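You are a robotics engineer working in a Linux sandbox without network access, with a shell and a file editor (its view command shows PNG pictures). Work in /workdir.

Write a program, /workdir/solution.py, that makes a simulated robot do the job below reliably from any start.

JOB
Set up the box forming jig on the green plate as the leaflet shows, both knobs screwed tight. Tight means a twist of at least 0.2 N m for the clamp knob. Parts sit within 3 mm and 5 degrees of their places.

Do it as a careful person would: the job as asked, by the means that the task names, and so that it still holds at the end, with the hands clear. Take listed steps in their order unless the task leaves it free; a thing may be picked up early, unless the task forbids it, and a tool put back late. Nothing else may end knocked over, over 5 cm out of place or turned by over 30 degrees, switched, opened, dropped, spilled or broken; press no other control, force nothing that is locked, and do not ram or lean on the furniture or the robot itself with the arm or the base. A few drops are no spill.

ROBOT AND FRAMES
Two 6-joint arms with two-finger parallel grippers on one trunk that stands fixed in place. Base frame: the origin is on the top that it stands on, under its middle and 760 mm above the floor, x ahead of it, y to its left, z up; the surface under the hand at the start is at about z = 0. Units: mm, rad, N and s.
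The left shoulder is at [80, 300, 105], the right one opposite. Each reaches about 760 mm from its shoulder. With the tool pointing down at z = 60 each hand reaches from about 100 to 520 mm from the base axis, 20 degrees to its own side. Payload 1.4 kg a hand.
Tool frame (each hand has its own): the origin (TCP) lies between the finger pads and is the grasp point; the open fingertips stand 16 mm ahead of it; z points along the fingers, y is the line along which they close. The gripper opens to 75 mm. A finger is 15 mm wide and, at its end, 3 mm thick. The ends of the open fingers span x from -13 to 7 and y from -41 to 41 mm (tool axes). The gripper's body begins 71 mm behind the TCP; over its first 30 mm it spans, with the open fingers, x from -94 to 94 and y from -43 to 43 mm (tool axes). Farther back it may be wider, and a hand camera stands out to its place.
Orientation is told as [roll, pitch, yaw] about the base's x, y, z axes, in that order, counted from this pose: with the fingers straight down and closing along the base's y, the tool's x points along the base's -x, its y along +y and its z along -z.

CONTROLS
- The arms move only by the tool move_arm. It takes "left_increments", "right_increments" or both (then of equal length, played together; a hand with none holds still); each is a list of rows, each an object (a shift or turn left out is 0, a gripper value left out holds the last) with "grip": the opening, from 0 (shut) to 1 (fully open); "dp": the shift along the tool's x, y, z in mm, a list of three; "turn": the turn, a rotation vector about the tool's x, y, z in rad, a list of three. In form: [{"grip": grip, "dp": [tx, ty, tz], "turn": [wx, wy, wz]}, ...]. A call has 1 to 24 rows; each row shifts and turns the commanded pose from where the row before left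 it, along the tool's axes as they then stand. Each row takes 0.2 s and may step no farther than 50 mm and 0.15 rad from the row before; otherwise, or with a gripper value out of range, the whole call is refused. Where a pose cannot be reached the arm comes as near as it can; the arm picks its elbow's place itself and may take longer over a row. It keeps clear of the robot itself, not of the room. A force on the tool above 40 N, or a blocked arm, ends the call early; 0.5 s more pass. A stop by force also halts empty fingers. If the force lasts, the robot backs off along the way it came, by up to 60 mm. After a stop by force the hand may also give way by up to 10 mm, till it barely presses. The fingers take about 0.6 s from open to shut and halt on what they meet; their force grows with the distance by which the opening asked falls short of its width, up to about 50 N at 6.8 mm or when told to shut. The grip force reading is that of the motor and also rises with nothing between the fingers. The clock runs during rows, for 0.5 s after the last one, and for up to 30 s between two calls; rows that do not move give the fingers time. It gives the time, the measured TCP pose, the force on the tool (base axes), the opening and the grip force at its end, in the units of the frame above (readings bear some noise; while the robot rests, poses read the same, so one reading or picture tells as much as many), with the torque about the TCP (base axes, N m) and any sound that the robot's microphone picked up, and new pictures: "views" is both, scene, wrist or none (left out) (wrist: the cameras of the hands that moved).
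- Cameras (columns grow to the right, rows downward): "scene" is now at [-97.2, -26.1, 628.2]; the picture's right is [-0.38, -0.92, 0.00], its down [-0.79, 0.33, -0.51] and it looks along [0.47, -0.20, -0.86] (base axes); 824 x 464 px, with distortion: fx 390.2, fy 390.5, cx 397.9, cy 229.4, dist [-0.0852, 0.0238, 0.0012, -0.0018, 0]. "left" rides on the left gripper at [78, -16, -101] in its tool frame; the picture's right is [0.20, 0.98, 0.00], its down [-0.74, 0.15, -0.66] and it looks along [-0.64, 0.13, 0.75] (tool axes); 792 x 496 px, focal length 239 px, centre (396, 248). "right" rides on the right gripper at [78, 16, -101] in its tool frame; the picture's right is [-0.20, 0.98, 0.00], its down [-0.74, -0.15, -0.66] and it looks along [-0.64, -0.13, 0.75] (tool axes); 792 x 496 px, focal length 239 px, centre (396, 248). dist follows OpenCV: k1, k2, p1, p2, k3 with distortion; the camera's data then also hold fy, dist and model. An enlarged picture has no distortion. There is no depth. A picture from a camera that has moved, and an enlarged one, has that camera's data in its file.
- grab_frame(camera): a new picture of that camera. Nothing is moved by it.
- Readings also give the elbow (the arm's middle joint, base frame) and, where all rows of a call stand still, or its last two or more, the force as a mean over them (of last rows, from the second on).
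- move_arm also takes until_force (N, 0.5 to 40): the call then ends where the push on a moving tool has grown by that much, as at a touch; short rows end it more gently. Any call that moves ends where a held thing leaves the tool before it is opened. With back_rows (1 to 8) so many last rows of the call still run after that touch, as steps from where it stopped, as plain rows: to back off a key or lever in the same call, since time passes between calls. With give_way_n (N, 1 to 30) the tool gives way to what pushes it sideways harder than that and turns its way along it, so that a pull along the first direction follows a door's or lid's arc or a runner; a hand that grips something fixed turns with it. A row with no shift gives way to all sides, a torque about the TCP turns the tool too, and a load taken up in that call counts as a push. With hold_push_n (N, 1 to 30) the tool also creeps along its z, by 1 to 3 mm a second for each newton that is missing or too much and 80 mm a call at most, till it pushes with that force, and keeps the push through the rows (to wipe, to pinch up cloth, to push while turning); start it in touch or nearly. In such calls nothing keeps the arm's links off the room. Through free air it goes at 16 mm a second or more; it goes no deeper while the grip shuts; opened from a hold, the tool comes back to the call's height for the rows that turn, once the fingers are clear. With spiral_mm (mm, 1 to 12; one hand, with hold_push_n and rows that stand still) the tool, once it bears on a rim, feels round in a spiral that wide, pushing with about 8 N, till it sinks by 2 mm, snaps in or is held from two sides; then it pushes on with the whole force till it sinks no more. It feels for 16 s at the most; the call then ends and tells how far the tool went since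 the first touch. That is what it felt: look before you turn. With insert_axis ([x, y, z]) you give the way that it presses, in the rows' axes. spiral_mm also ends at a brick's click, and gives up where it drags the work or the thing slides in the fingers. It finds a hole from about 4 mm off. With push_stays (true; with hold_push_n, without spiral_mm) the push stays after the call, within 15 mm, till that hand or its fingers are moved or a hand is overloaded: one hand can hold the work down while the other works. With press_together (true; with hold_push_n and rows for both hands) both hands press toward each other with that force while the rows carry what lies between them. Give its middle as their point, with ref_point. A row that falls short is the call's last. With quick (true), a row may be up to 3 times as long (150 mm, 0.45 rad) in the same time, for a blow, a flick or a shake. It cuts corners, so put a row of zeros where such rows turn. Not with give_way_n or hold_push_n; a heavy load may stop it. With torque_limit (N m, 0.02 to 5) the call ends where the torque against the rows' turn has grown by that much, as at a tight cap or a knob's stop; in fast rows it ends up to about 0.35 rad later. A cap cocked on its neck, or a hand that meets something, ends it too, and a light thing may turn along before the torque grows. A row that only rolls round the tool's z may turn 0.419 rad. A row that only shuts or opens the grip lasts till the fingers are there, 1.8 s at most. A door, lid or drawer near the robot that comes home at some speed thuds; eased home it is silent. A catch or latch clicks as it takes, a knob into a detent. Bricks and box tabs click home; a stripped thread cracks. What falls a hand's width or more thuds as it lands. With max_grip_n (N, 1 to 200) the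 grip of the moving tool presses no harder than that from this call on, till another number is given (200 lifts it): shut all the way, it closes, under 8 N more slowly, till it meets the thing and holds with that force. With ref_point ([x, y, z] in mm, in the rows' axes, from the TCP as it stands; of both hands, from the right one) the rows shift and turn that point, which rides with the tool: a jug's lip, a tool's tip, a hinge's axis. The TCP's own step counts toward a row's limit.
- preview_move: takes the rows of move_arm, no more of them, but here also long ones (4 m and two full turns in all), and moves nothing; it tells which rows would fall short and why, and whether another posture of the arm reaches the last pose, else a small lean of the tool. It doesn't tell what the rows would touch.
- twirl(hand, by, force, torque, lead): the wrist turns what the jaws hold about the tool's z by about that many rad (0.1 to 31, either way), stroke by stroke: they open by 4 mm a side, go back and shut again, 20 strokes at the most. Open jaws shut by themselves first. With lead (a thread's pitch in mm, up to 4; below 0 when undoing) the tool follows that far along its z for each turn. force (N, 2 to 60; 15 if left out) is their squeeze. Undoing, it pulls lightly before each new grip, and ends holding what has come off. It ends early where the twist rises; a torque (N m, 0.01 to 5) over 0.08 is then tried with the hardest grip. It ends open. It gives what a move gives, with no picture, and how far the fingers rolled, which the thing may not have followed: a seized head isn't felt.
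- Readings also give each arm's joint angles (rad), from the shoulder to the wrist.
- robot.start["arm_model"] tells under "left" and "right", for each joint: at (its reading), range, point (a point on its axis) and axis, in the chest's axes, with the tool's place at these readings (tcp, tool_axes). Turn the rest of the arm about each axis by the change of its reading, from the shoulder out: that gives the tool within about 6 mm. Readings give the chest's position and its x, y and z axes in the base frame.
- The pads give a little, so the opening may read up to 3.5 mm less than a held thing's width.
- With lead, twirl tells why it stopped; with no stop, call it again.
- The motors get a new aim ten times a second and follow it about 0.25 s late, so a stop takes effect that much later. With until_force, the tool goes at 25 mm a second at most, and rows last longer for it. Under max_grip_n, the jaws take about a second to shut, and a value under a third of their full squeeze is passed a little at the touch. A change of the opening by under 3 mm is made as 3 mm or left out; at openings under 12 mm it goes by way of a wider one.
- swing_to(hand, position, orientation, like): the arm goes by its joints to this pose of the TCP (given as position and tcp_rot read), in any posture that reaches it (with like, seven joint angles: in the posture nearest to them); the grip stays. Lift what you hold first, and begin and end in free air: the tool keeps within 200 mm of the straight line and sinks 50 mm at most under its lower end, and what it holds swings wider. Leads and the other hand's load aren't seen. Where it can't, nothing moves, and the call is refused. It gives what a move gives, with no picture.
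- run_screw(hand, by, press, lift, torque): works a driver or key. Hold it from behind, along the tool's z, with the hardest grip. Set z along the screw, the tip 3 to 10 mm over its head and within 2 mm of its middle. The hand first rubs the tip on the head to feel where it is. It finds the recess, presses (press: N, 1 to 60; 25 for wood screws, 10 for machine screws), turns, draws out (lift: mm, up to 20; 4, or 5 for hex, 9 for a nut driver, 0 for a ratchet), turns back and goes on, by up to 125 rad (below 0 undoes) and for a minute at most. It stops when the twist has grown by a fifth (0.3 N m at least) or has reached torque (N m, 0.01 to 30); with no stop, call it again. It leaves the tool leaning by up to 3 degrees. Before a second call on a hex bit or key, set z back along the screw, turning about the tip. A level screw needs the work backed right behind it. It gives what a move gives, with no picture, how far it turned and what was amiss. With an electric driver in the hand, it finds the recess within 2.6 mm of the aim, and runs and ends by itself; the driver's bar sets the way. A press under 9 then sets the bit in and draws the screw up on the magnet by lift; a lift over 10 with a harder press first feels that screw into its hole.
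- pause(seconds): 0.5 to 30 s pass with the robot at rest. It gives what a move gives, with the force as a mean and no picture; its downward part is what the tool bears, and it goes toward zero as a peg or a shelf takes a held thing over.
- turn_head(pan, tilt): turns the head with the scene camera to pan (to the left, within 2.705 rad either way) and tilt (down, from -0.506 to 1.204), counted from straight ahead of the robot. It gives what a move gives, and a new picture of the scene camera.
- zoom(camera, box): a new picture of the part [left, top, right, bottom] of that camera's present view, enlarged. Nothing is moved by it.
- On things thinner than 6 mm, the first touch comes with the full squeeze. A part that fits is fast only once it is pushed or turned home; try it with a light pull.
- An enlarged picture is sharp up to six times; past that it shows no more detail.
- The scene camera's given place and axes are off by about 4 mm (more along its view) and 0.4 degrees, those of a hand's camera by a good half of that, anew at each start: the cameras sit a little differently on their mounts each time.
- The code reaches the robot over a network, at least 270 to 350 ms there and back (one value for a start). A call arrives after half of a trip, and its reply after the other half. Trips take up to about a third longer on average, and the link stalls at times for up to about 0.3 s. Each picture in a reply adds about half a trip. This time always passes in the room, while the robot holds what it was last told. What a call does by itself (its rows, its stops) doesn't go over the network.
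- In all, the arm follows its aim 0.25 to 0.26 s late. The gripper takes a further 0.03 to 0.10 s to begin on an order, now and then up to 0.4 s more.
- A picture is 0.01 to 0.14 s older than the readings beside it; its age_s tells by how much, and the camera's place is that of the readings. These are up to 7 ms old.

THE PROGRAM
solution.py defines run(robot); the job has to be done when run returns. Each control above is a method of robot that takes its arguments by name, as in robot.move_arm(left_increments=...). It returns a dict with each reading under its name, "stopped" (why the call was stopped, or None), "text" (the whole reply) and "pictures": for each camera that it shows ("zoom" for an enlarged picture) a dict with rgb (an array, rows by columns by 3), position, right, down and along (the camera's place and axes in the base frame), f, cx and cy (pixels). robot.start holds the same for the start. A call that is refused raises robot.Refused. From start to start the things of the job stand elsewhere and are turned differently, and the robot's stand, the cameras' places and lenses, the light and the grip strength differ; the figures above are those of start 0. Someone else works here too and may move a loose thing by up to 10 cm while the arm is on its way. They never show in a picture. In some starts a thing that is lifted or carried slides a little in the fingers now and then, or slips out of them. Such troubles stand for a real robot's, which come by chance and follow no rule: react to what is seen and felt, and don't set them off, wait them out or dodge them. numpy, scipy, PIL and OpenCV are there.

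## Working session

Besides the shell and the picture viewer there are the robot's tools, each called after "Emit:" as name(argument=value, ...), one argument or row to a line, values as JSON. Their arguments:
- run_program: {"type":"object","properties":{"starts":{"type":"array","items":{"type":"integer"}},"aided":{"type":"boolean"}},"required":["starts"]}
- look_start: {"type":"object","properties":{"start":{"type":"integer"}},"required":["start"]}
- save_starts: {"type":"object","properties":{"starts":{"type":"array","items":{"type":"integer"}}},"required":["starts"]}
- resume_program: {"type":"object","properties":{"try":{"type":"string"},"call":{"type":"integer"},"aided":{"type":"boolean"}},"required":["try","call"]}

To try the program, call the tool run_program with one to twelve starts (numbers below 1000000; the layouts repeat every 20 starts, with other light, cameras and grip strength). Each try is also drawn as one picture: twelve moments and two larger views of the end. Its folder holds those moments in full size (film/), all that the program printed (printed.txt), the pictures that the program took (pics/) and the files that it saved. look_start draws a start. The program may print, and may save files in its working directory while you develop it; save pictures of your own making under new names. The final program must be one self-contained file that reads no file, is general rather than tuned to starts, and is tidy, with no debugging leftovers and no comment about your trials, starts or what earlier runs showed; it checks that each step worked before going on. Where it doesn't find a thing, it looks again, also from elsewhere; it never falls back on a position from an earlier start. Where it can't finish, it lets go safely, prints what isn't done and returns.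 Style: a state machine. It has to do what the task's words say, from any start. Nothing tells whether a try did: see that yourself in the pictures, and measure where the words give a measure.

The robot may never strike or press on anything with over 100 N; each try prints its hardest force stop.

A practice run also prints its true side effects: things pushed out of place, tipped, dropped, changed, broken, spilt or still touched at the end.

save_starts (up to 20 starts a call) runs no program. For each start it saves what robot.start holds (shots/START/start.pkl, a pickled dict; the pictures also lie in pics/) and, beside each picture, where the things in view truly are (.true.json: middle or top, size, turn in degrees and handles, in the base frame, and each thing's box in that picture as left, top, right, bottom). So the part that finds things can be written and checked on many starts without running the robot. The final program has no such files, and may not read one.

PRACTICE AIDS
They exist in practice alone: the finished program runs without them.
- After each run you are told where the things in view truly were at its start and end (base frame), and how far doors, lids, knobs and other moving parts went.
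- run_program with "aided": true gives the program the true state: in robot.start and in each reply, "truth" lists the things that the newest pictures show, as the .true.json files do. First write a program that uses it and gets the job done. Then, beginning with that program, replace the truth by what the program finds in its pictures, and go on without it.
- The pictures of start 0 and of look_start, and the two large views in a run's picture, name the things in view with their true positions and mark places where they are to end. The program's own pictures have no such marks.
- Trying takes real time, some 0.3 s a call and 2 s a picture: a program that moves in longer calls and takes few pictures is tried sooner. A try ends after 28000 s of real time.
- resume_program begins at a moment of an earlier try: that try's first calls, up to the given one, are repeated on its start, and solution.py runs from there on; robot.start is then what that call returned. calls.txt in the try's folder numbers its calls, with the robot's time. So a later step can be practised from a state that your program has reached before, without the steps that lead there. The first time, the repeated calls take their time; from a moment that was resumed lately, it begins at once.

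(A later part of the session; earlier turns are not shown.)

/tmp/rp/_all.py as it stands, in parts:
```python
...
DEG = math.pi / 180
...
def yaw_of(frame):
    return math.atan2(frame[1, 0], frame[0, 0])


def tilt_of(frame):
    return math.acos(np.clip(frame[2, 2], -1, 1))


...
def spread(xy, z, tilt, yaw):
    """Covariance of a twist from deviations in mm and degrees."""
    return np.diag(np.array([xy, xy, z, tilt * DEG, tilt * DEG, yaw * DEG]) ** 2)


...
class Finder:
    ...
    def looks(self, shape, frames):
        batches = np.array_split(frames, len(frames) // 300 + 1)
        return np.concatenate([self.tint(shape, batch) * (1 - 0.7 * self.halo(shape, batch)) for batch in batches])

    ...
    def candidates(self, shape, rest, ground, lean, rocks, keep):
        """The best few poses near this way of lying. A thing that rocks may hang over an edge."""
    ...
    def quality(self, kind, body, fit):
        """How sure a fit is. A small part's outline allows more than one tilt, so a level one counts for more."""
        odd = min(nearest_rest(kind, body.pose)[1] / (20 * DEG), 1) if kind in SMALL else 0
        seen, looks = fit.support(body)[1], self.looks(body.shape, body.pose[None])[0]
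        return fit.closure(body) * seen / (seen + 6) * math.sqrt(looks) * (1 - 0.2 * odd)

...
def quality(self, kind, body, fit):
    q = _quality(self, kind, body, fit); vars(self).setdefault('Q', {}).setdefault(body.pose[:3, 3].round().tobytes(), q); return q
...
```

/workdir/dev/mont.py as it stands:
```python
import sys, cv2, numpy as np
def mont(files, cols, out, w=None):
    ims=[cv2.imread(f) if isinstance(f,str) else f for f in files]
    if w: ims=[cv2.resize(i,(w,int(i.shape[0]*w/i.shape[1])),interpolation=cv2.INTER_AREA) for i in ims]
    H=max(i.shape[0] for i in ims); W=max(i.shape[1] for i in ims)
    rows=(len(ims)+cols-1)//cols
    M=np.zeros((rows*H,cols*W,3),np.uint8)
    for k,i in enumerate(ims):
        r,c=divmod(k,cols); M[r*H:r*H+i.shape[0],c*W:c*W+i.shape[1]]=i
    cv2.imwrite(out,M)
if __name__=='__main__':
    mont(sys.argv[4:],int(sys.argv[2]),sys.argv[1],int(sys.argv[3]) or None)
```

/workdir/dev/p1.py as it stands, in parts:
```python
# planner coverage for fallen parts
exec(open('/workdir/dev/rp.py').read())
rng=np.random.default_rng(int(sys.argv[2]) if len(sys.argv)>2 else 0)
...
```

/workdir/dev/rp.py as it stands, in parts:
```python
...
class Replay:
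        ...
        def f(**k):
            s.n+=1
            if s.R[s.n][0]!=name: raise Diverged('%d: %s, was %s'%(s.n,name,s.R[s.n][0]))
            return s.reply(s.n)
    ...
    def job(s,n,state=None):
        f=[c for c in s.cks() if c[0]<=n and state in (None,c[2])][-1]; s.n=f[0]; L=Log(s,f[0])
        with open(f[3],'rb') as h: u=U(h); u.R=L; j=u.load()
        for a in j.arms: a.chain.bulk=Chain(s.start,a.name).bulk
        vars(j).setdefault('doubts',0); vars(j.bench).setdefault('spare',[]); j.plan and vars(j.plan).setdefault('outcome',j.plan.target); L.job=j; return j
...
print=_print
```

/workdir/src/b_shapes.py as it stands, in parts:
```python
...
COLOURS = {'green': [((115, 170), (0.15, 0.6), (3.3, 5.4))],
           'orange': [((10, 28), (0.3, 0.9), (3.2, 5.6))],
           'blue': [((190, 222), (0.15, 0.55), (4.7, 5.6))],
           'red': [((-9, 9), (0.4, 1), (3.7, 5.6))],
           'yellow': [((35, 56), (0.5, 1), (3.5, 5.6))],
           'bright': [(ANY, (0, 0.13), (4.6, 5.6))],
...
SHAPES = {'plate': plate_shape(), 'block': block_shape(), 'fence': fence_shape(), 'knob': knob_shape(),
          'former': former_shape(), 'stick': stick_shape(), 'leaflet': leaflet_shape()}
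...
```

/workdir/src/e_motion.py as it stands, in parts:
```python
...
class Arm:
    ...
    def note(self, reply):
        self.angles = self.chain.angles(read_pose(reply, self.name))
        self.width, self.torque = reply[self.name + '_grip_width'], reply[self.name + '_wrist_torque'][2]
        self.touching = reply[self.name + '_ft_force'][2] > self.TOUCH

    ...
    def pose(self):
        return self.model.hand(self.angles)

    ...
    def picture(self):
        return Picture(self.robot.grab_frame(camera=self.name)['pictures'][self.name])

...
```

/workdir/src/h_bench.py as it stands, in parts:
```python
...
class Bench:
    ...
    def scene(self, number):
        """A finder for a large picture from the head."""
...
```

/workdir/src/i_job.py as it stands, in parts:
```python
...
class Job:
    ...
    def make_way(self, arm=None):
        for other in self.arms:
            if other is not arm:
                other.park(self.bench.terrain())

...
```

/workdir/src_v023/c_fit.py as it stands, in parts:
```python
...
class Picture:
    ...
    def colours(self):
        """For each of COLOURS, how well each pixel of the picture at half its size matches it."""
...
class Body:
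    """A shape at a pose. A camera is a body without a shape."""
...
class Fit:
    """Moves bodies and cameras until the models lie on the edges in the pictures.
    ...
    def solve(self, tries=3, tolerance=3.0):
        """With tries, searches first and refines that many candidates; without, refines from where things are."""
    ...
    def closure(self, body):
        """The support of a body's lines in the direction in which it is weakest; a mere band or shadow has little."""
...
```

View /workdir/out/a.png

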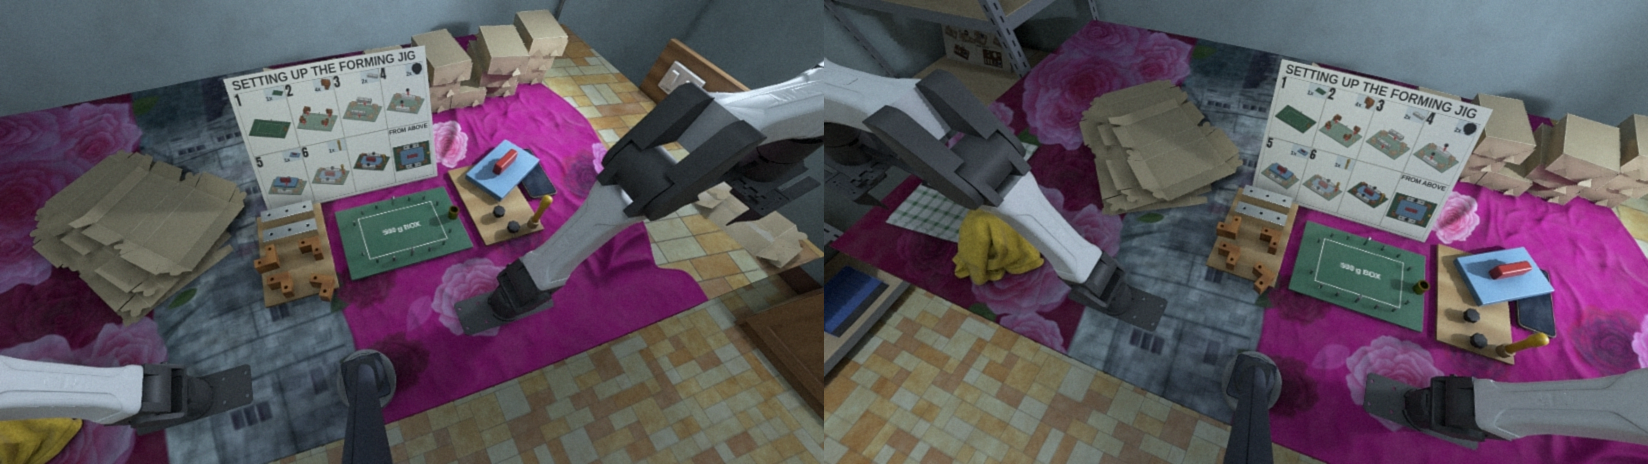

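```bash
cd /workdir; sed -n 1,125p src/c_fit.py; cat > /tmp/q7.py <<'E'
exec(open('/workdir/dev/rp.py').read())
R=Replay('024_start107'); ims=[]
for n in (0,6,39):
    j=R.job(n,'survey'); j.make_way(); f=j.bench.scene(j.head_view)
    g=f.colours[list(COLOURS).index('green')]
    print(n,f.picture.rgb.shape,g.shape,(g>0.5).sum())
    ims.append(cv2.cvtColor((g*255).astype(np.uint8),cv2.COLOR_GRAY2BGR))
    shape=SHAPES['plate']
    for frame in f.candidates(shape,np.eye(4),0,0,False,5):
        body=Body(shape,frame); fit=Fit([(f.picture,f.camera)],[body],{body:spread(10,.1,.02,2)},f.known).solve(5)
        print(frame[:3,3],'%.0f'%(yaw_of(frame)/DEG),'->',body.pose[:3,3],'%.0f'%(yaw_of(body.pose)/DEG),'q %.2f cl %.2f looks %.2f'%(f.quality('plate',body,fit),fit.closure(body),f.looks(shape,body.pose[None])[0]))
mont(ims,2,'/workdir/out/a.png')
E
python3 /tmp/q7.py
```

```text
# ---------------------------------------------------------------- pictures and model fitting

class Picture:
    """A picture without distortion. Pixel coordinates count from the middle of the first pixel."""

    def __init__(self, data):
        self.rgb = np.ascontiguousarray(data['rgb'])
        self.f, self.centre = data['f'], np.array([data['cx'], data['cy']]) - 0.5
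        self.size = np.array(self.rgb.shape[1::-1])
        if data.get('dist') is not None:
            lens = np.array([[self.f, 0, self.centre[0]], [0, data.get('fy', self.f), self.centre[1]], [0, 0, 1]])
            plain = lens.copy()
            plain[1, 1] = self.f
            self.rgb = cv2.undistort(self.rgb, lens, np.asarray(data['dist'], float), None, plain)
        self.told = pose(upright(np.transpose([data['right'], data['down'], data['along']])), data['position'])
        self.smooth = cv2.GaussianBlur(self.rgb.astype(np.float32), (0, 0), 0.7)
        self.distances, self.hues = {}, None

    def project(self, local):
        return self.centre + self.f * local[..., :2] / np.maximum(local[..., 2:], 1.0)

    def rays(self, pixels):
        plane = (np.asarray(pixels, float) - self.centre) / self.f
        return np.concatenate([plane, np.ones(plane.shape[:-1] + (1,))], -1)

    def contains(self, pixels, margin=0):
        return np.all((pixels >= margin) & (pixels <= self.size - 1 - margin), -1)

    def sample(self, pixels, image=None):
        image = self.smooth if image is None else image
        rows = pixels.reshape(len(pixels), -1, 2).astype(np.float32)
        values = cv2.remap(image, rows, None, cv2.INTER_LINEAR, borderMode=cv2.BORDER_REPLICATE)
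        return values.reshape(pixels.shape[:-1] + image.shape[2:])

    def colours(self):
        """For each of COLOURS, how well each pixel of the picture at half its size matches it."""
        if self.hues is None:
            hue, saturation, value = cv2.split(cv2.cvtColor(self.smooth[::2, ::2] + 20, cv2.COLOR_RGB2HSV))
            values = (np.where(hue > 340, hue - 360, hue), saturation, np.log(value - 17))

            def match(ranges):
                return np.prod([np.clip(1 + np.minimum(value - low, high - value) / soft, 0, 1)
                                for value, (low, high), soft in zip(values, ranges, (7, 0.12, 0.3))], 0)

            self.hues = np.array([np.max([match(ranges) for ranges in colour], 0) for colour in COLOURS.values()])
        return self.hues

    def edge_distances(self, shrink):
        """Quarter pixels to the nearest edge of each of eight directions, in the picture shrunk by this factor."""
        if shrink not in self.distances:
            image = self.smooth
            if shrink > 1:
                image = cv2.GaussianBlur(image, (0, 0), 0.6 * shrink)[::shrink, ::shrink]
            level = cv2.GaussianBlur(image.mean(2), (0, 0), 3) + 25
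            xx = xy = yy = 0
            for channel in cv2.split(image):
                gx, gy = (cv2.Sobel(channel, cv2.CV_32F, 1 - i, i) / level for i in (0, 1))
                xx, xy, yy = xx + gx * gx, xy + gx * gy, yy + gy * gy
            angle, power = 0.5 * np.arctan2(2 * xy, xx - yy), np.sqrt(xx + yy) * 1000
            steps = [np.clip(power * trig(angle), -3e4, 3e4).astype(np.int16) for trig in (np.cos, np.sin)]
            rows, columns = np.nonzero(cv2.Canny(*steps, 260, 480, L2gradient=True))
            maps = self.distances[shrink] = np.ones((8,) + angle.shape, np.uint8)
            for i, blank in enumerate(maps):
                blank[rows, columns] = np.abs(wrap(angle[rows, columns] - i * math.pi / 8, math.pi)) > 0.33
                maps[i] = np.minimum(4 * cv2.distanceTransform(blank, cv2.DIST_L2, 3), 255).round()
        return self.distances[shrink]


def mosaic(overview, closeups):
    """One large picture from a camera's whole view and enlarged parts of it."""
    whole = Picture(overview)
    scale = closeups[0]['f'] / whole.f
    size = tuple(int(pixels * scale) for pixels in whole.size)
    centre, canvas = whole.centre * scale, np.zeros(size[::-1] + (3,), np.uint8)
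    for part in [whole] + [Picture(closeup) for closeup in closeups]:
        ratio = closeups[0]['f'] / part.f
        mapping = np.column_stack([np.eye(2) * ratio, centre - part.centre * ratio])
        cv2.warpAffine(part.rgb, mapping, size, canvas, cv2.INTER_LINEAR, cv2.BORDER_TRANSPARENT)
    return Picture({**closeups[0], 'rgb': canvas, 'cx': centre[0] + 0.5, 'cy': centre[1] + 0.5})


class Body:
    """A shape at a pose. A camera is a body without a shape."""

    def __init__(self, shape, frame):
        self.shape, self.pose = shape, frame


def hidden(eye, points, bodies):
    """Which of the points lie behind one of the bodies, seen from the eye."""
    result = np.zeros(len(points), bool)
    ends = points + unit(eye - points) * 1.2
    for body in bodies:
        back = inverse(body.pose)
        start = carry(back, eye)
        ways = carry(back, ends) - start
        for planes, middle, radius, _ in body.shape.solids:
            share = np.clip(ways @ (middle - start) / (ways * ways).sum(1), 0, 1)
            near = np.flatnonzero(np.linalg.norm(start + ways * share[:, None] - middle, axis=1) < radius)
            if len(near):
                rate = ways[near] @ planes[:, :3].T
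                rate[np.abs(rate) < 1e-9] = 1e-9
                cut = -(planes[:, :3] @ start + planes[:, 3]) / rate
                enter = np.where(rate < 0, cut, 0).max(1)
                leave = np.where(rate > 0, cut, 1).min(1)
                result[near] |= enter < leave
    return result


class Sight:
    """The lines of one body that one picture should show, and the edges found near them."""

    def __init__(self, picture, camera, body, blockers):
        self.picture, self.camera, self.body = picture, camera, body
        eye = camera.pose[:3, 3]
        lines = body.shape.lines_from(carry(inverse(body.pose), eye))
        lines = lines[(lines[:, 2] > body.shape.sunk) | (tilt_of(body.pose) > 20 * DEG)]
        local = carry(inverse(camera.pose) @ body.pose, lines[:, :3])
        lines = lines[(local[:, 2] > 25) & picture.contains(picture.project(local), 4)]
        self.lines = lines[~hidden(eye, carry(body.pose, lines[:, :3]), blockers)]
        self.weight = self.lines[:, 7]
        self.found = self.strength = self.pixels = self.normal = self.scale = self.sure = None

    def locate(self):
        """Pixels of the lines, and their rates of change with the twists of the body and of the camera."""
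0 (1063, 1889, 3) (532, 945) 14235
[ 285.5 -147.1    0. ] -90 -> [ 288.2 -146.1   -0.1] -90 q 0.34 cl 0.38 looks 0.84
[ 286.2 -147.4   -0. ] 90 -> [ 288.3 -149.3   -0.1] 90 q 0.28 cl 0.33 looks 0.73
[286.  -74.9   0. ] 90 -> [ 288.3 -102.9   -0.1] 90 q 0.07 cl 0.11 looks 0.45
[279.1  29.6   0. ] 91 -> [270.5  27.9  -0. ] 90 q 0.04 cl 0.07 looks 0.28
[ 337.1 -121.3    0. ] -11 -> [ 337.2 -121.6   -0. ] -12 q 0.05 cl 0.09 looks 0.38
6 (1075, 1910, 3) (538, 955) 19136
[ 280.8 -143.1    0. ] -90 -> [ 282.3 -142.9   -0.1] -90 q 0.32 cl 0.35 looks 0.88
[ 282.5 -144.9    0. ] 90 -> [ 284.3 -147.2   -0. ] 90 q 0.25 cl 0.31 looks 0.65
[280.  -73.3   0. ] 91 -> [282.5 -81.2  -0. ] 91 q 0.05 cl 0.09 looks 0.39
[ 326.6 -108.6    0. ] -179 -> [ 319.3 -112.1    0. ] -180 q 0.10 cl 0.19 looks 0.28
[ 327.8 -112.4    0. ] 1 -> [ 319.4 -112.1    0. ] 0 q 0.10 cl 0.20 looks 0.28
39 (1072, 1903, 3) (536, 952) 16881
[ 289.7 -150.4    0. ] -90 -> [ 291.6 -150.9   -0.1] -90 q 0.37 cl 0.41 looks 0.84
[ 288.4 -152.9    0. ] 90 -> [ 291.6 -152.3   -0.1] 90 q 0.30 cl 0.36 looks 0.72
[292.9 -78.    0. ] 88 -> [ 291.8 -105.6   -0.1] 90 q 0.06 cl 0.09 looks 0.44
[293.8 -78.2   0. ] -92 -> [ 291.8 -103.5   -0.1] -90 q 0.04 cl 0.06 looks 0.42
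[280.6  23.7   0. ] 92 -> [278.4  24.9  -0. ] 91 q 0.03 cl 0.05 looks 0.28
```

View /workdir/out/a.png

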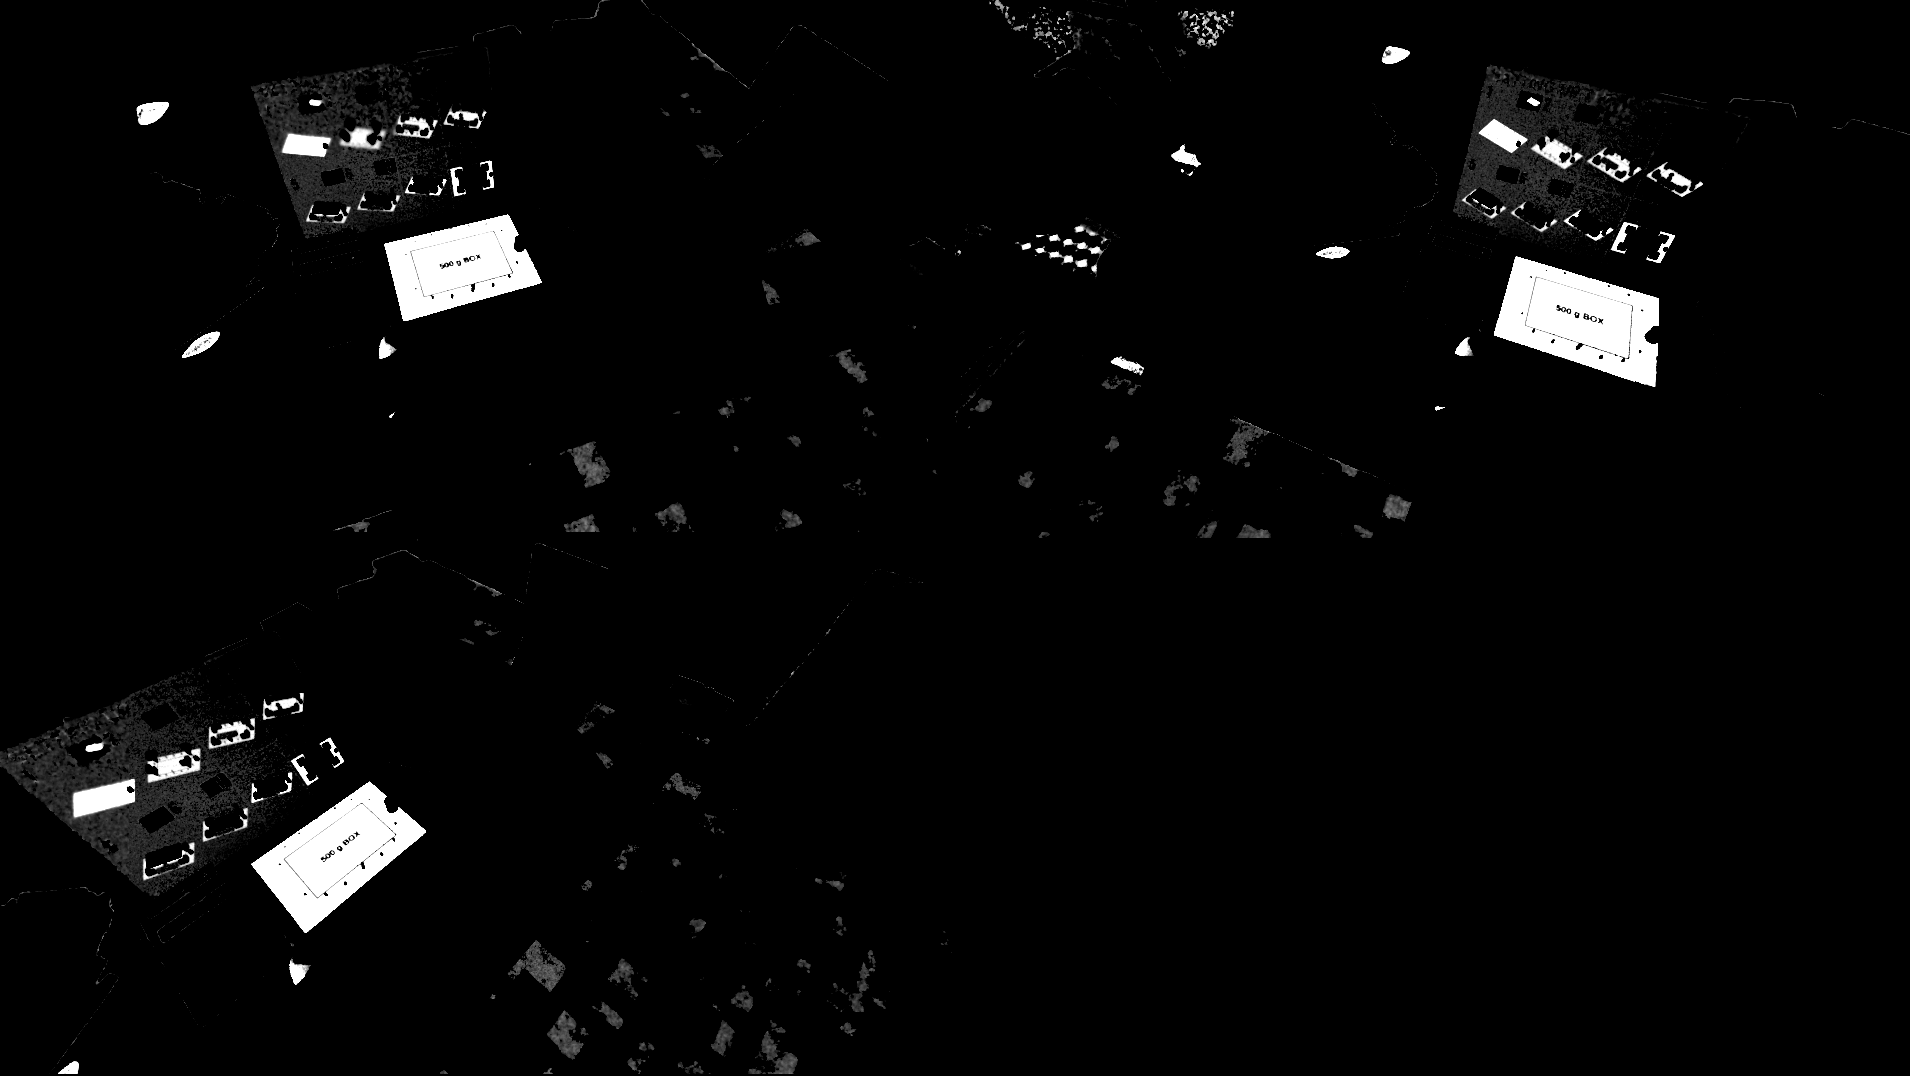

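```bash
cd /workdir; sed -n 125,330p src/c_fit.py
```

```text
        """Pixels of the lines, and their rates of change with the twists of the body and of the camera."""
        world = carry(self.body.pose, self.lines[:, :3])
        axes = self.camera.pose[:3, :3]
        local = (world - self.camera.pose[:3, 3]) @ axes
        depth = np.maximum(local[:, 2], 1.0)
        rate = (axes.T[None, :2] - local[:, :2, None] / depth[:, None, None] * axes[:, 2]) \
            * (self.picture.f / depth)[:, None, None]
        rates = {}
        for mover, sign in ((self.body, 1), (self.camera, -1)):
            lever = (world - mover.pose[:3, 3])[:, None]
            rates[mover] = sign * np.concatenate([rate, np.cross(lever, rate)], 2)
        return self.picture.project(local), rates

    def aim(self):
        self.pixels, rates = self.locate()
        rate = rates[self.body][:, :, :3]
        along = unit(np.einsum('nij,nj->ni', rate, self.lines[:, 3:6] @ self.body.pose[:3, :3].T))
        self.normal = np.stack([-along[:, 1], along[:, 0]], 1)
        self.scale = np.linalg.norm(np.einsum('ni,nij->nj', self.normal, rate), axis=1)
        return along, rate

    def measure(self, reach):
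        """Finds the four strongest edges, or bright stripes, within reach pixels across each line."""
        along, rate = self.aim()
        stripe = self.lines[:, 6] > 0
        across = np.cross(self.lines[:, 3:6], UP) @ self.body.pose[:3, :3].T
        width = np.abs(np.einsum('ni,nij,nj->n', self.normal, rate, across)) * self.lines[:, 6]
        step = np.where(stripe, np.maximum(width / 2.5, 0.7), np.maximum(1.0, reach / 16))
        count = int(min(reach, 16)) + 4
        offsets = np.arange(-count, count + 1)[None] * step[:, None]
        grid = self.pixels[:, None, None] + offsets[:, :, None, None] * self.normal[:, None, None] \
            + np.array([-1.5, 0, 1.5])[None, None, :, None] * along[:, None, None]
        patch = self.picture.sample(grid)
        profile = patch.mean(2)
        level = profile.mean(2)
        level = (level[:, :-6] + level[:, 6:]) / 2 + 25
        change = np.linalg.norm(profile[:, 4:-2] - profile[:, 2:-4], axis=2) / level
        sideways = np.linalg.norm(patch[:, 3:-3, 2] - patch[:, 3:-3, 0], axis=2) / level * 0.67
        white = profile.min(2)
        glare = stripe & (np.median(white, axis=1) > 150)
        self.weight = self.lines[:, 7] * ~glare
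        ridge = (white[:, 2:-4] + white[:, 3:-3] + white[:, 4:-2]) / 3
        response = np.where(stripe[:, None], (ridge - (white[:, :-6] + white[:, 6:]) / 2) / level, change)
        clean = np.where(stripe[:, None], (ridge - np.maximum(white[:, :-6], white[:, 6:])) / level - 0.04,
                         change - 0.8 * sideways)
        before, middle, after = response[:, :-2], response[:, 1:-1], response[:, 2:]
        power = np.where((middle >= before) & (middle > after), np.maximum(clean[:, 1:-1] - 0.025, 0), 0)
        fine = 0.5 * (before - after) / np.minimum(before - 2 * middle + after, -1e-6)
        place = offsets[:, 4:-4] + np.clip(fine, -0.5, 0.5) * step[:, None]
        best = np.argsort(-power, axis=1)[:, :4]
        power = np.take_along_axis(power, best, 1)
        self.found = np.take_along_axis(place, best, 1)
        self.strength = power / (power + 0.08)

    def match(self, pixels, tolerance):
        """For each line: how far its edge lies across it, how sure that edge is, and the noise, in pixels."""
        noise = np.hypot(0.5, 0.22 * self.scale)
        gap = self.found - ((pixels - self.pixels) * self.normal).sum(1)[:, None]
        votes = self.strength * np.exp(-0.5 * gap ** 2 / (tolerance ** 2 + noise ** 2)[:, None])
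        total = votes.sum(1) + 1e-9
        return (votes * gap).sum(1) / total, total / (total + 0.15), noise


class Fit:
    """Moves bodies and cameras until the models lie on the edges in the pictures.

    doubts gives the covariance of each pose that may move. Blockers only hide things, riders do so from the camera.
    """

    def __init__(self, views, bodies, doubts, blockers=(), riders=()):
        self.views, self.bodies, self.blockers, self.riders = views, list(bodies), list(blockers), riders
        self.free, self.origin = list(doubts), [body.pose for body in doubts]
        self.prior = np.linalg.inv(block_diag(*doubts.values()))
        self.information, self.sights, self.score = self.prior, [], 0.0

    def sight_all(self):
        self.sights = []
        for picture, camera in self.views:
            riding = [Body(rider.shape, camera.pose @ rider.pose) for rider in self.riders]
            for body in self.bodies:
                sight = Sight(picture, camera, body, self.bodies + self.blockers + riding)
                if len(sight.lines):
                    self.sights.append(sight)

    def jacobian(self, sight):
        pixels, rates = sight.locate()
        blank = np.zeros((len(pixels), 2, 6))
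        return pixels, np.concatenate([rates.get(body, blank) for body in self.free], 2)

    def place(self, twists):
        for body, origin, twist in zip(self.free, self.origin, twists.reshape(-1, 6)):
            body.pose = nudged(origin, twist)

    def twists(self):
        return np.concatenate([difference(body.pose, origin) for body, origin in zip(self.free, self.origin)])

    def search(self, keep):
        """Rough search through the whole doubt; gives the best few twists that differ clearly."""
        random = np.random.default_rng(0)
        root = np.linalg.cholesky(np.linalg.inv(self.prior))
        share = max(1, sum(len(sight.lines) for sight in self.sights) // 260)
        terms = []
        for sight in self.sights:
            sight.aim()
            pixels, rates = self.jacobian(sight)
            heading = np.arctan2(sight.normal[:, 1], sight.normal[:, 0])
            bins = np.round(heading / (math.pi / 8)).astype(int) % 8
            terms.append((sight.picture, pixels[::share], rates[::share] @ root, bins[::share], sight.weight[::share]))
        rates = np.concatenate([term[2] for term in terms])
        metric = np.einsum('nij,nik->jk', rates, rates) / len(rates)
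        sizes, modes = np.linalg.eigh(metric)
        sizes = np.sqrt(np.maximum(sizes, 1e-9))
        shrink = int(np.clip(sizes[-1] // 14, 1, 4))

        def merit(samples, blur):
            total = np.zeros(len(samples))
            for picture, pixels, rate, bins, weight in terms:
                maps = picture.edge_distances(shrink)
                moved = (pixels[None] + (samples @ modes.T @ rate.reshape(-1, len(sizes)).T)
                         .reshape(len(samples), -1, 2)) / shrink + 0.5
                column = np.clip(moved[..., 0].astype(int), 0, maps.shape[2] - 1)
                row = np.clip(moved[..., 1].astype(int), 0, maps.shape[1] - 1)
                total += (1 / (1 + (maps[bins[None], row, column] * (shrink / 4 / blur)) ** 2)) @ weight
            return total / sum(term[4].sum() for term in terms) - 0.004 * (samples ** 2).sum(1)

        def leaders(samples, merits, count, apart):
            chosen = []
            for i in np.argsort(-merits)[:400]:
                if all(length((samples[i] - samples[j]) * sizes) > apart for j in chosen):
                    chosen.append(i)
                    if len(chosen) == count:
                        break
            return samples[chosen]

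        blur = max(2.0, sizes[-1] / 5)
        samples = random.standard_normal((3000, len(sizes))) * np.where(sizes > blur, 1.3, 0.5)
        best = leaders(samples, merit(samples, blur), 12, 2 * blur)
        for _ in range(5):
            jitter = np.minimum(0.6, 0.8 * blur / sizes)
            samples = best[:, None] + random.standard_normal((len(best), 90, len(sizes))) * jitter
            samples[:, 0] = best
            blur = max(1.5 * shrink, blur * 0.7)
            merits = merit(samples.reshape(-1, len(sizes)), blur).reshape(len(best), -1)
            best = samples[np.arange(len(best)), merits.argmax(1)]
        return leaders(best, merits.max(1), keep, 3 * blur) @ modes.T @ root.T, 2.0 * shrink

    def refine(self, tolerance):
        for stage in (tolerance, tolerance / 2, tolerance / 5):
            self.sight_all()
            for sight in self.sights:
                sight.measure(3 * stage + 4)
            for narrowing in (1.0, 0.8, 0.6, 0.4):
                self.information, pull = self.prior.copy(), -self.prior @ self.twists()
                self.score = 0.0
                for sight in self.sights:
                    pixels, rates = self.jacobian(sight)
                    gap, sure, noise = sight.match(pixels, stage * narrowing)
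                    rows = np.einsum('ni,nij->nj', sight.normal, rates)
                    weight = sight.weight * sure / (noise ** 2 + 0.3 * (stage * narrowing) ** 2) / 4
                    self.information += rows.T @ (rows * weight[:, None])
                    pull += rows.T @ (weight * gap)
                    self.score += (sight.weight * (sure - 0.25)).sum()
                self.place(self.twists() + np.linalg.solve(self.information, pull))
        twists = self.twists()
        self.score -= twists @ self.prior @ twists

    def solve(self, tries=3, tolerance=3.0):
        """With tries, searches first and refines that many candidates; without, refines from where things are."""
        self.sight_all()
        starts = [self.twists()]
        if tries and self.sights:
            starts, tolerance = self.search(tries)
        results = []
        for start in starts:
            self.place(start)
            self.refine(tolerance)
            results.append((self.score, self.twists(), self.information, self.sights))
        self.score, twists, self.information, self.sights = max(results, key=lambda result: result[0])
        self.place(twists)
        for sight in self.sights:
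            sight.sure = sight.match(sight.locate()[0], 0.5)[1]
        return self

    def support(self, *bodies):
        """The share of the visible lines of these bodies, or of all, that lie on an edge, and how many are visible."""
        found = total = 0.0
        for sight in self.sights:
            if sight.body in bodies or not bodies:
                found += (sight.weight * sight.sure).sum()
                total += sight.weight.sum()
        return found / max(total, 1e-9), total

    def closure(self, body):
        """The support of a body's lines in the direction in which it is weakest; a mere band or shadow has little."""
        found, total = np.zeros((2, 2)), np.eye(2) * 0.5
        for sight in self.sights:
            if sight.body is body:
                found += (sight.normal.T * sight.weight * sight.sure) @ sight.normal
                total += (sight.normal.T * sight.weight) @ sight.normal
        return eigh(found, total)[0][0]

    def covariance(self, body):
        i = 6 * self.free.index(body)
        return np.linalg.inv(self.information)[i:i + 6, i:i + 6]
```

```bash
cd /workdir; cat > /tmp/q8.py <<'E'
exec(open('/workdir/dev/rp.py').read())
for d in sorted(glob.glob('/workdir/runs/02[0-4]_*'))[int(sys.argv[1])::2]:
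    try: R=Replay(os.path.basename(d)); j=R.job(0,'survey')
    except Exception as e: continue
    n=min(k for k,v in R.R.items() if v[0]=='turn_head'); R.n=n-1
    for m in range(1,n):
        for a in j.arms:
            if a.name+'_increments' in R.R[m][1]: a.note(R.R[m][2])
    f=j.bench.scene(0); shape=SHAPES['plate']; C=f.candidates(shape,np.eye(4),0,0,False,3); out=[]
    for dev in((10,.1,.02,2),(10,8,.4,2)):
        qs=[]
        for frame in C:
            body=Body(shape,frame); fit=Fit([(f.picture,f.camera)],[body],{body:spread(*dev)},f.known).solve(5)
            qs.append((f.quality('plate',body,fit),body.pose[2,3],tilt_of(body.pose)/DEG))
        qs.sort(reverse=True); out.append('%.2f/%.2f z%.1f t%.1f'%(qs[0][0],qs[1][0],*qs[0][1:]))
    print(d[-8:],*out,sep=' | ',flush=True)
E
(python3 /tmp/q8.py 0 > /tmp/o0 2>&1 & python3 /tmp/q8.py 1 > /tmp/o1 2>&1; wait); cat /tmp/o0 /tmp/o1
```

```text
_start44 | 0.65/0.48 z0.3 t0.0 | 0.76/0.59 z4.0 t0.3
_start66 | 0.70/0.54 z-0.1 t0.0 | 0.73/0.56 z-2.1 t0.4
_start72 | 0.67/0.52 z0.1 t0.0 | 0.69/0.54 z2.5 t0.2
_start75 | 0.68/0.52 z-0.0 t0.0 | 0.68/0.52 z-0.9 t0.3
_start61 | 0.70/0.56 z0.0 t0.0 | 0.71/0.56 z0.2 t0.2
_start76 | 0.74/0.57 z-0.0 t0.0 | 0.75/0.58 z-0.6 t0.3
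_start79 | 0.59/0.45 z0.2 t0.0 | 0.65/0.54 z4.4 t0.6
_start95 | 0.38/0.28 z-0.1 t0.0 | 0.72/0.55 z-12.1 t0.2
start118 | 0.65/0.52 z-0.2 t0.0 | 0.73/0.57 z-3.7 t0.4
_start80 | 0.76/0.59 z-0.1 t0.0 | 0.76/0.59 z-0.8 t0.1
_start90 | 0.41/0.36 z-0.1 t0.0 | 0.75/0.59 z-6.5 t0.4
_start98 | 0.69/0.55 z-0.1 t0.0 | 0.72/0.58 z-2.6 t0.1
start102 | 0.66/0.53 z0.1 t0.0 | 0.69/0.54 z1.9 t0.3
start107 | 0.34/0.28 z-0.1 t0.0 | 0.63/0.53 z-10.9 t0.4
start111 | 0.70/0.56 z0.0 t0.0 | 0.70/0.55 z0.1 t0.2
start114 | 0.63/0.52 z-0.1 t0.0 | 0.64/0.54 z-2.9 t0.1
_start65 | 0.62/0.49 z0.2 t0.0 | 0.71/0.55 z5.0 t0.2
_start69 | 0.57/0.47 z0.2 t0.0 | 0.72/0.56 z5.3 t0.3
_start74 | 0.64/0.53 z-0.0 t0.0 | 0.65/0.55 z-1.2 t0.4
_start77 | 0.68/0.55 z-0.1 t0.0 | 0.71/0.56 z-2.5 t0.2
_start68 | 0.67/0.52 z0.2 t0.0 | 0.71/0.55 z2.7 t0.4
_start78 | 0.57/0.49 z-0.2 t0.0 | 0.65/0.54 z-4.8 t0.4
_start92 | 0.37/0.30 z0.1 t0.0 | 0.66/0.54 z9.5 t0.1
_start97 | 0.67/0.54 z-0.0 t0.0 | 0.67/0.55 z0.1 t0.2
start115 | 0.64/0.50 z0.3 t0.0 | 0.73/0.56 z4.6 t0.2
start135 | 0.72/0.56 z0.1 t0.0 | 0.74/0.58 z2.0 t0.2
_start83 | 0.68/0.55 z-0.2 t0.0 | 0.75/0.60 z-4.6 t0.5
_start93 | 0.66/0.49 z0.3 t0.0 | 0.76/0.58 z3.4 t0.4
start101 | 0.58/0.46 z0.3 t0.0 | 0.72/0.57 z5.2 t0.1
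start104 | 0.64/0.51 z0.2 t0.0 | 0.69/0.69 z2.8 t0.4
start108 | 0.64/0.51 z-0.2 t0.0 | 0.69/0.54 z-3.5 t0.3
start112 | 0.68/0.53 z0.2 t0.0 | 0.70/0.56 z3.0 t0.2
```

```bash
cd /workdir; grep -v 'stops so far' runs/024_start104/log.txt | grep -A75 -m1 -B12 'left the left' | cut -c1-220
```

```text
  height 1.6 [0.8, -0.3, 0.7]
#109 t=230 release
  v112 0.3s plate 0.77/333 C [-0.1  0.1  0.3 -0.  -0.  -0. ] focus 0.85/92 at [ 339.6 -104.9    8.7] tilt 0.8 seat [ 0.2 -0.3  0.7  0.8  0.2 -0.6] 
#112 t=233 choose
== fence left cost 0.2 w 30 steep 0 from [345. 188.   7.] to [234.9   4.    8. ] slot 0.4s
#112 t=233 approach
  v115 0.4s plate 0.67/54 C [ 0.6  0.5 -0.6  0.1  0.2  0.1] focus 0.84/145 at [344.4 188.    8.2] tilt 0.3 
  = fence left cost 0.0 w 30 steep 0 from [344.4 188.    8.2] to [234.9   4.    8. ] slot 0.7s
#115 t=239 grip
  v119 0.4s plate 0.74/63 C [ 0.2  0.6 -0.1  0.   0.   0.1] focus 0.84/145 at [344.5 188.    8.5] tilt 0.2 
#126 t=253 carry
   #127 move_arm stopped in row 8 (left hand): the held thing left the tool; the commanded pose is now the measured one
!! Setback in state carry: the part has left the left hand
#127 t=256 recover
#129 t=259 survey
  s135 9.1s plate [246.5 -64.8   0. ] 8.6 | former [ 395. -301.    5.] t1 q0.64 | stick [ 220. -350.    4.] t4 q0.56 | fence [319. 131.  21.] t88 q0.67 | fence [402. 191.   5.] t2 q0.55 | knob [ 213. -237.    8.] t0 q0.6
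  seated 0.75/477 0.81/125 0.79/117 0.76/140 0.77/151
#135 t=267 choose
== fence left cost 5.1 w 30 steep 2 from [402.3 190.5   4.6] to [236.    5.5   8. ] slot 1.2s
#135 t=267 approach
  v139 0.4s plate 0.77/160 C [-1.1 -1.6  0.2 -0.  -0.  -0.1] focus 0.83/126 at [399.3 188.8   8.1] tilt 0.9 
  = fence left cost 2.5 w 30 steep 1 from [399.3 188.8   8.1] to [236.    5.5   8. ] slot 0.7s
#139 t=289 grip
  v143 0.3s plate 0.75/149 C [-0.5 -0.7  0.2 -0.   0.  -0. ] focus 0.84/145 at [399.1 188.6   7.8] tilt 1.0 
#147 t=300 carry
#148 t=304 aim
  v149 0.3s plate 0.82/237 C [-0.5 -0.7  0.3 -0.  -0.   0.1] held 0.83/112 slip [ 1.8 -0.1  0.3 -0.  -0.  -0.3] off [ 2.   1.1 44.5  0.3 -1.   0.4] 
  v155 0.3s plate 0.77/234 C [-0.6  0.2 -0.   0.1  0.1  0.2] held 0.81/111 slip [ 1.3  0.3  1.5  0.1 -0.2 -0.3] off [ 0.6 -0.8 34.  -0.1  0.1 -0.1] 
  v159 0.3s plate 0.82/237 C [-0.2  0.1  0.3  0.1 -0.   0.2] held 0.84/112 slip [ 1.3  0.2  1.3 -0.1 -0.  -0.4] off [-0.8  0.5 34.1  0.3  0.5  0. ] 
#159 t=314 insert
  height -0.2 [0.2, -1.3, 0.1]
#163 t=322 release
  v166 0.3s plate 0.72/285 C [ 0.3 -0.1 -0.4  0.1 -0.   0.2] focus 0.78/142 at [236.1   4.6   8.3] tilt 0.2 seat [ 0.1 -0.9  0.3 -0.2 -0.1 -0.1] 
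#166 t=325 choose
== fence left cost 21.3 w 24 steep 45 from [318.2 130.4  23. ] to [304.1 -44.1  66. ] STAGE 0.7s
#166 t=325 approach
  v169 0.3s plate 0.58/176 C [-0.  -0.5  0.8 -0.  -0.3 -0. ] focus 0.75/75 at [318.1 130.6  23. ] tilt 90.7 
  = fence left cost 20.9 w 24 steep 45 from [318.1 130.6  23. ] to [304.1 -44.1  66. ] STAGE 1.2s
#169 t=330 grip
  v172 0.3s plate 0.71/131 C [-0.5 -0.9  0.5 -0.  -0.1 -0.1] focus 0.79/75 at [318.  130.6  23.1] tilt 90.3 
#176 t=341 carry
#178 t=348 aim
  v179 0.4s plate 0.81/98 C [-1.2 -0.6  1.  -0.   0.1  0.1] held 0.80/36 slip [ 1.2  0.1  1.   0.  -0.9  0. ] off [ 5.5 -2.  30.8 -1.1  1.1 -0.1] 
  v186 0.3s plate 0.79/115 C [-0.9 -0.   0.5 -0.   0.1  0.1] held 0.81/35 slip [ 1.1  0.1  1.3  0.1 -0.9 -0.1] off [-0.1 -0.9 15.4 -0.2  0.1  0. ] 
#186 t=355 insert
  height -0.1 [-0.7, -1.2, 0.1]
#189 t=361 release
  v192 0.3s plate 0.80/113 C [-0.3  0.3 -0.3  0.   0.1  0.1] focus 0.84/26 at [305.9 -44.3  65.8] tilt 90.8 seat [ 1.8 -0.1 -0.2  0.9 -0.4  0.1] 
#192 t=364 choose
== fence right cost 9.4 w 30 steep 46 from [305.9 -44.3  65.8] to [ 257.1 -135.     8. ] slot 0.8s
#192 t=364 approach
  v198 0.4s plate 0.81/271 C [-0.4 -0.7  0.6  0.  -0.1  0.3] focus 0.82/21 at [305.9 -44.1  66. ] tilt 90.5 
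  = fence right cost 6.9 w 30 steep 46 from [305.9 -44.1  66. ] to [ 257.1 -135.     8. ] slot 0.8s
#198 t=383 grip
  v200 0.4s plate 0.82/282 C [-0.5 -0.8  0.6 -0.   0.   0.3] focus 0.85/21 at [305.9 -44.1  65.9] tilt 90.5 
#204 t=392 carry
#205 t=397 aim
  v206 0.4s plate 0.76/290 C [ 0.4  0.2  1.1  0.  -0.5  0.1] held 0.75/105 slip [-2.1  0.4  1.4  0.  -4.   0.2] off [ 0.  -2.9 43.3  0.6 -2.9  0.5] 
  v213 0.4s plate 0.78/303 C [ 0.1 -0.2  0.5 -0.  -0.4  0.1] held 0.77/116 slip [-1.9  0.4  0.5  0.1 -4.  -0. ] off [-0.7  0.4 35.2 -0.4  0.1 -0. ] 
#213 t=405 insert
  height -0.1 [-3.2, -0.9, 2.6]
#217 t=412 release
  v220 0.5s plate 0.79/295 C [-0.2  0.2 -0.1  0.  -0.2  0.1] focus 0.80/139 at [ 256.2 -134.4    8.5] tilt 0.2 seat [-0.8  0.5  0.5 -0.   0.2  0.2] 
#220 t=415 choose
== knob right cost 0.1 w 26 steep 1 from [ 214.2 -238.9    7.4] to [ 257.1 -135.    32. ] slot 0.6s
#220 t=415 approach
  v224 0.5s plate 0.80/136 C [ 0.3 -0.2  0.   0.   0.  -0.1] focus 0.76/139 at [ 212.6 -237.     9.3] tilt 0.0 
  = knob right cost 0.0 w 26 steep 0 from [ 212.6 -237.     9.3] to [ 257.1 -135.    32. ] slot 0.9s
#224 t=422 grip
  v227 0.6s plate 0.79/97 C [-0.3  0.1  0.  -0.1  0.   0.1] focus 0.77/144 at [ 212.6 -236.9    9.5] tilt 0.0 
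#232 t=433 carry
!! INJECTED drop of knob at [ 253.  -148.8   74.9]
!! Setback in state carry: the part has left the hand (injected)
#235 t=437 recover
#237 t=440 survey
  s242 10.9s plate [244.1 -66.4  -0. ] 8.5 | former [ 393. -303.    5.] t1 q0.63 | stick [ 215. -350.    4.] t0 q0.00 | knob [ 238. -286.    6.] t0 q0.62 MISSING knob
  seated 0.77/330 0.81/116 0.80/117 0.76/140 0.74/144 0.78/155 0.78/138
#242 t=447 choose
== knob right cost 1.3 w 26 steep 0 from [ 238.1 -285.9    5.7] to [ 254.6 -136.6   32. ] slot 0.3s
#242 t=447 approach
  v247 0.6s plate 0.73/139 C [ 1.3  0.6 -0.  -0.3  0.2 -0.1] focus 0.70/138 at [ 237.8 -287.2   11.7] tilt 0.0 
  = knob right cost 0.7 w 26 steep 0 from [ 237.8 -287.2   11.7] to [ 254.6 -136.6   32. ] slot 1.1s
#247 t=471 grip
  v250 0.6s plate 0.69/110 C [ 0.7  1.2  0.  -0.2  0.1 -0. ] focus 0.70/139 at [ 238.2 -287.4   11.9] tilt 0.0 
#254 t=481 carry
#255 t=486 aim
  v257 0.5s plate 0.81/338 C [ 1.4  1.5 -0.4 -0.  -0.   0.2] held 0.76/63 slip [-1.2  0.4  2.7 -0.  -0.3 -0.5] off [ 1.3  0.1 19.4 -0.4 -0.2  0.6] 
  v261 0.5s plate 0.82/303 C [ 1.6  1.3 -0.3  0.1 -0.1  0.1] held 0.76/63 slip [-0.7  0.5  2.1 -0.2 -0.1 -0.8] off [-1.4  0.3 11.   0.2  0.1  0.5] 
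```

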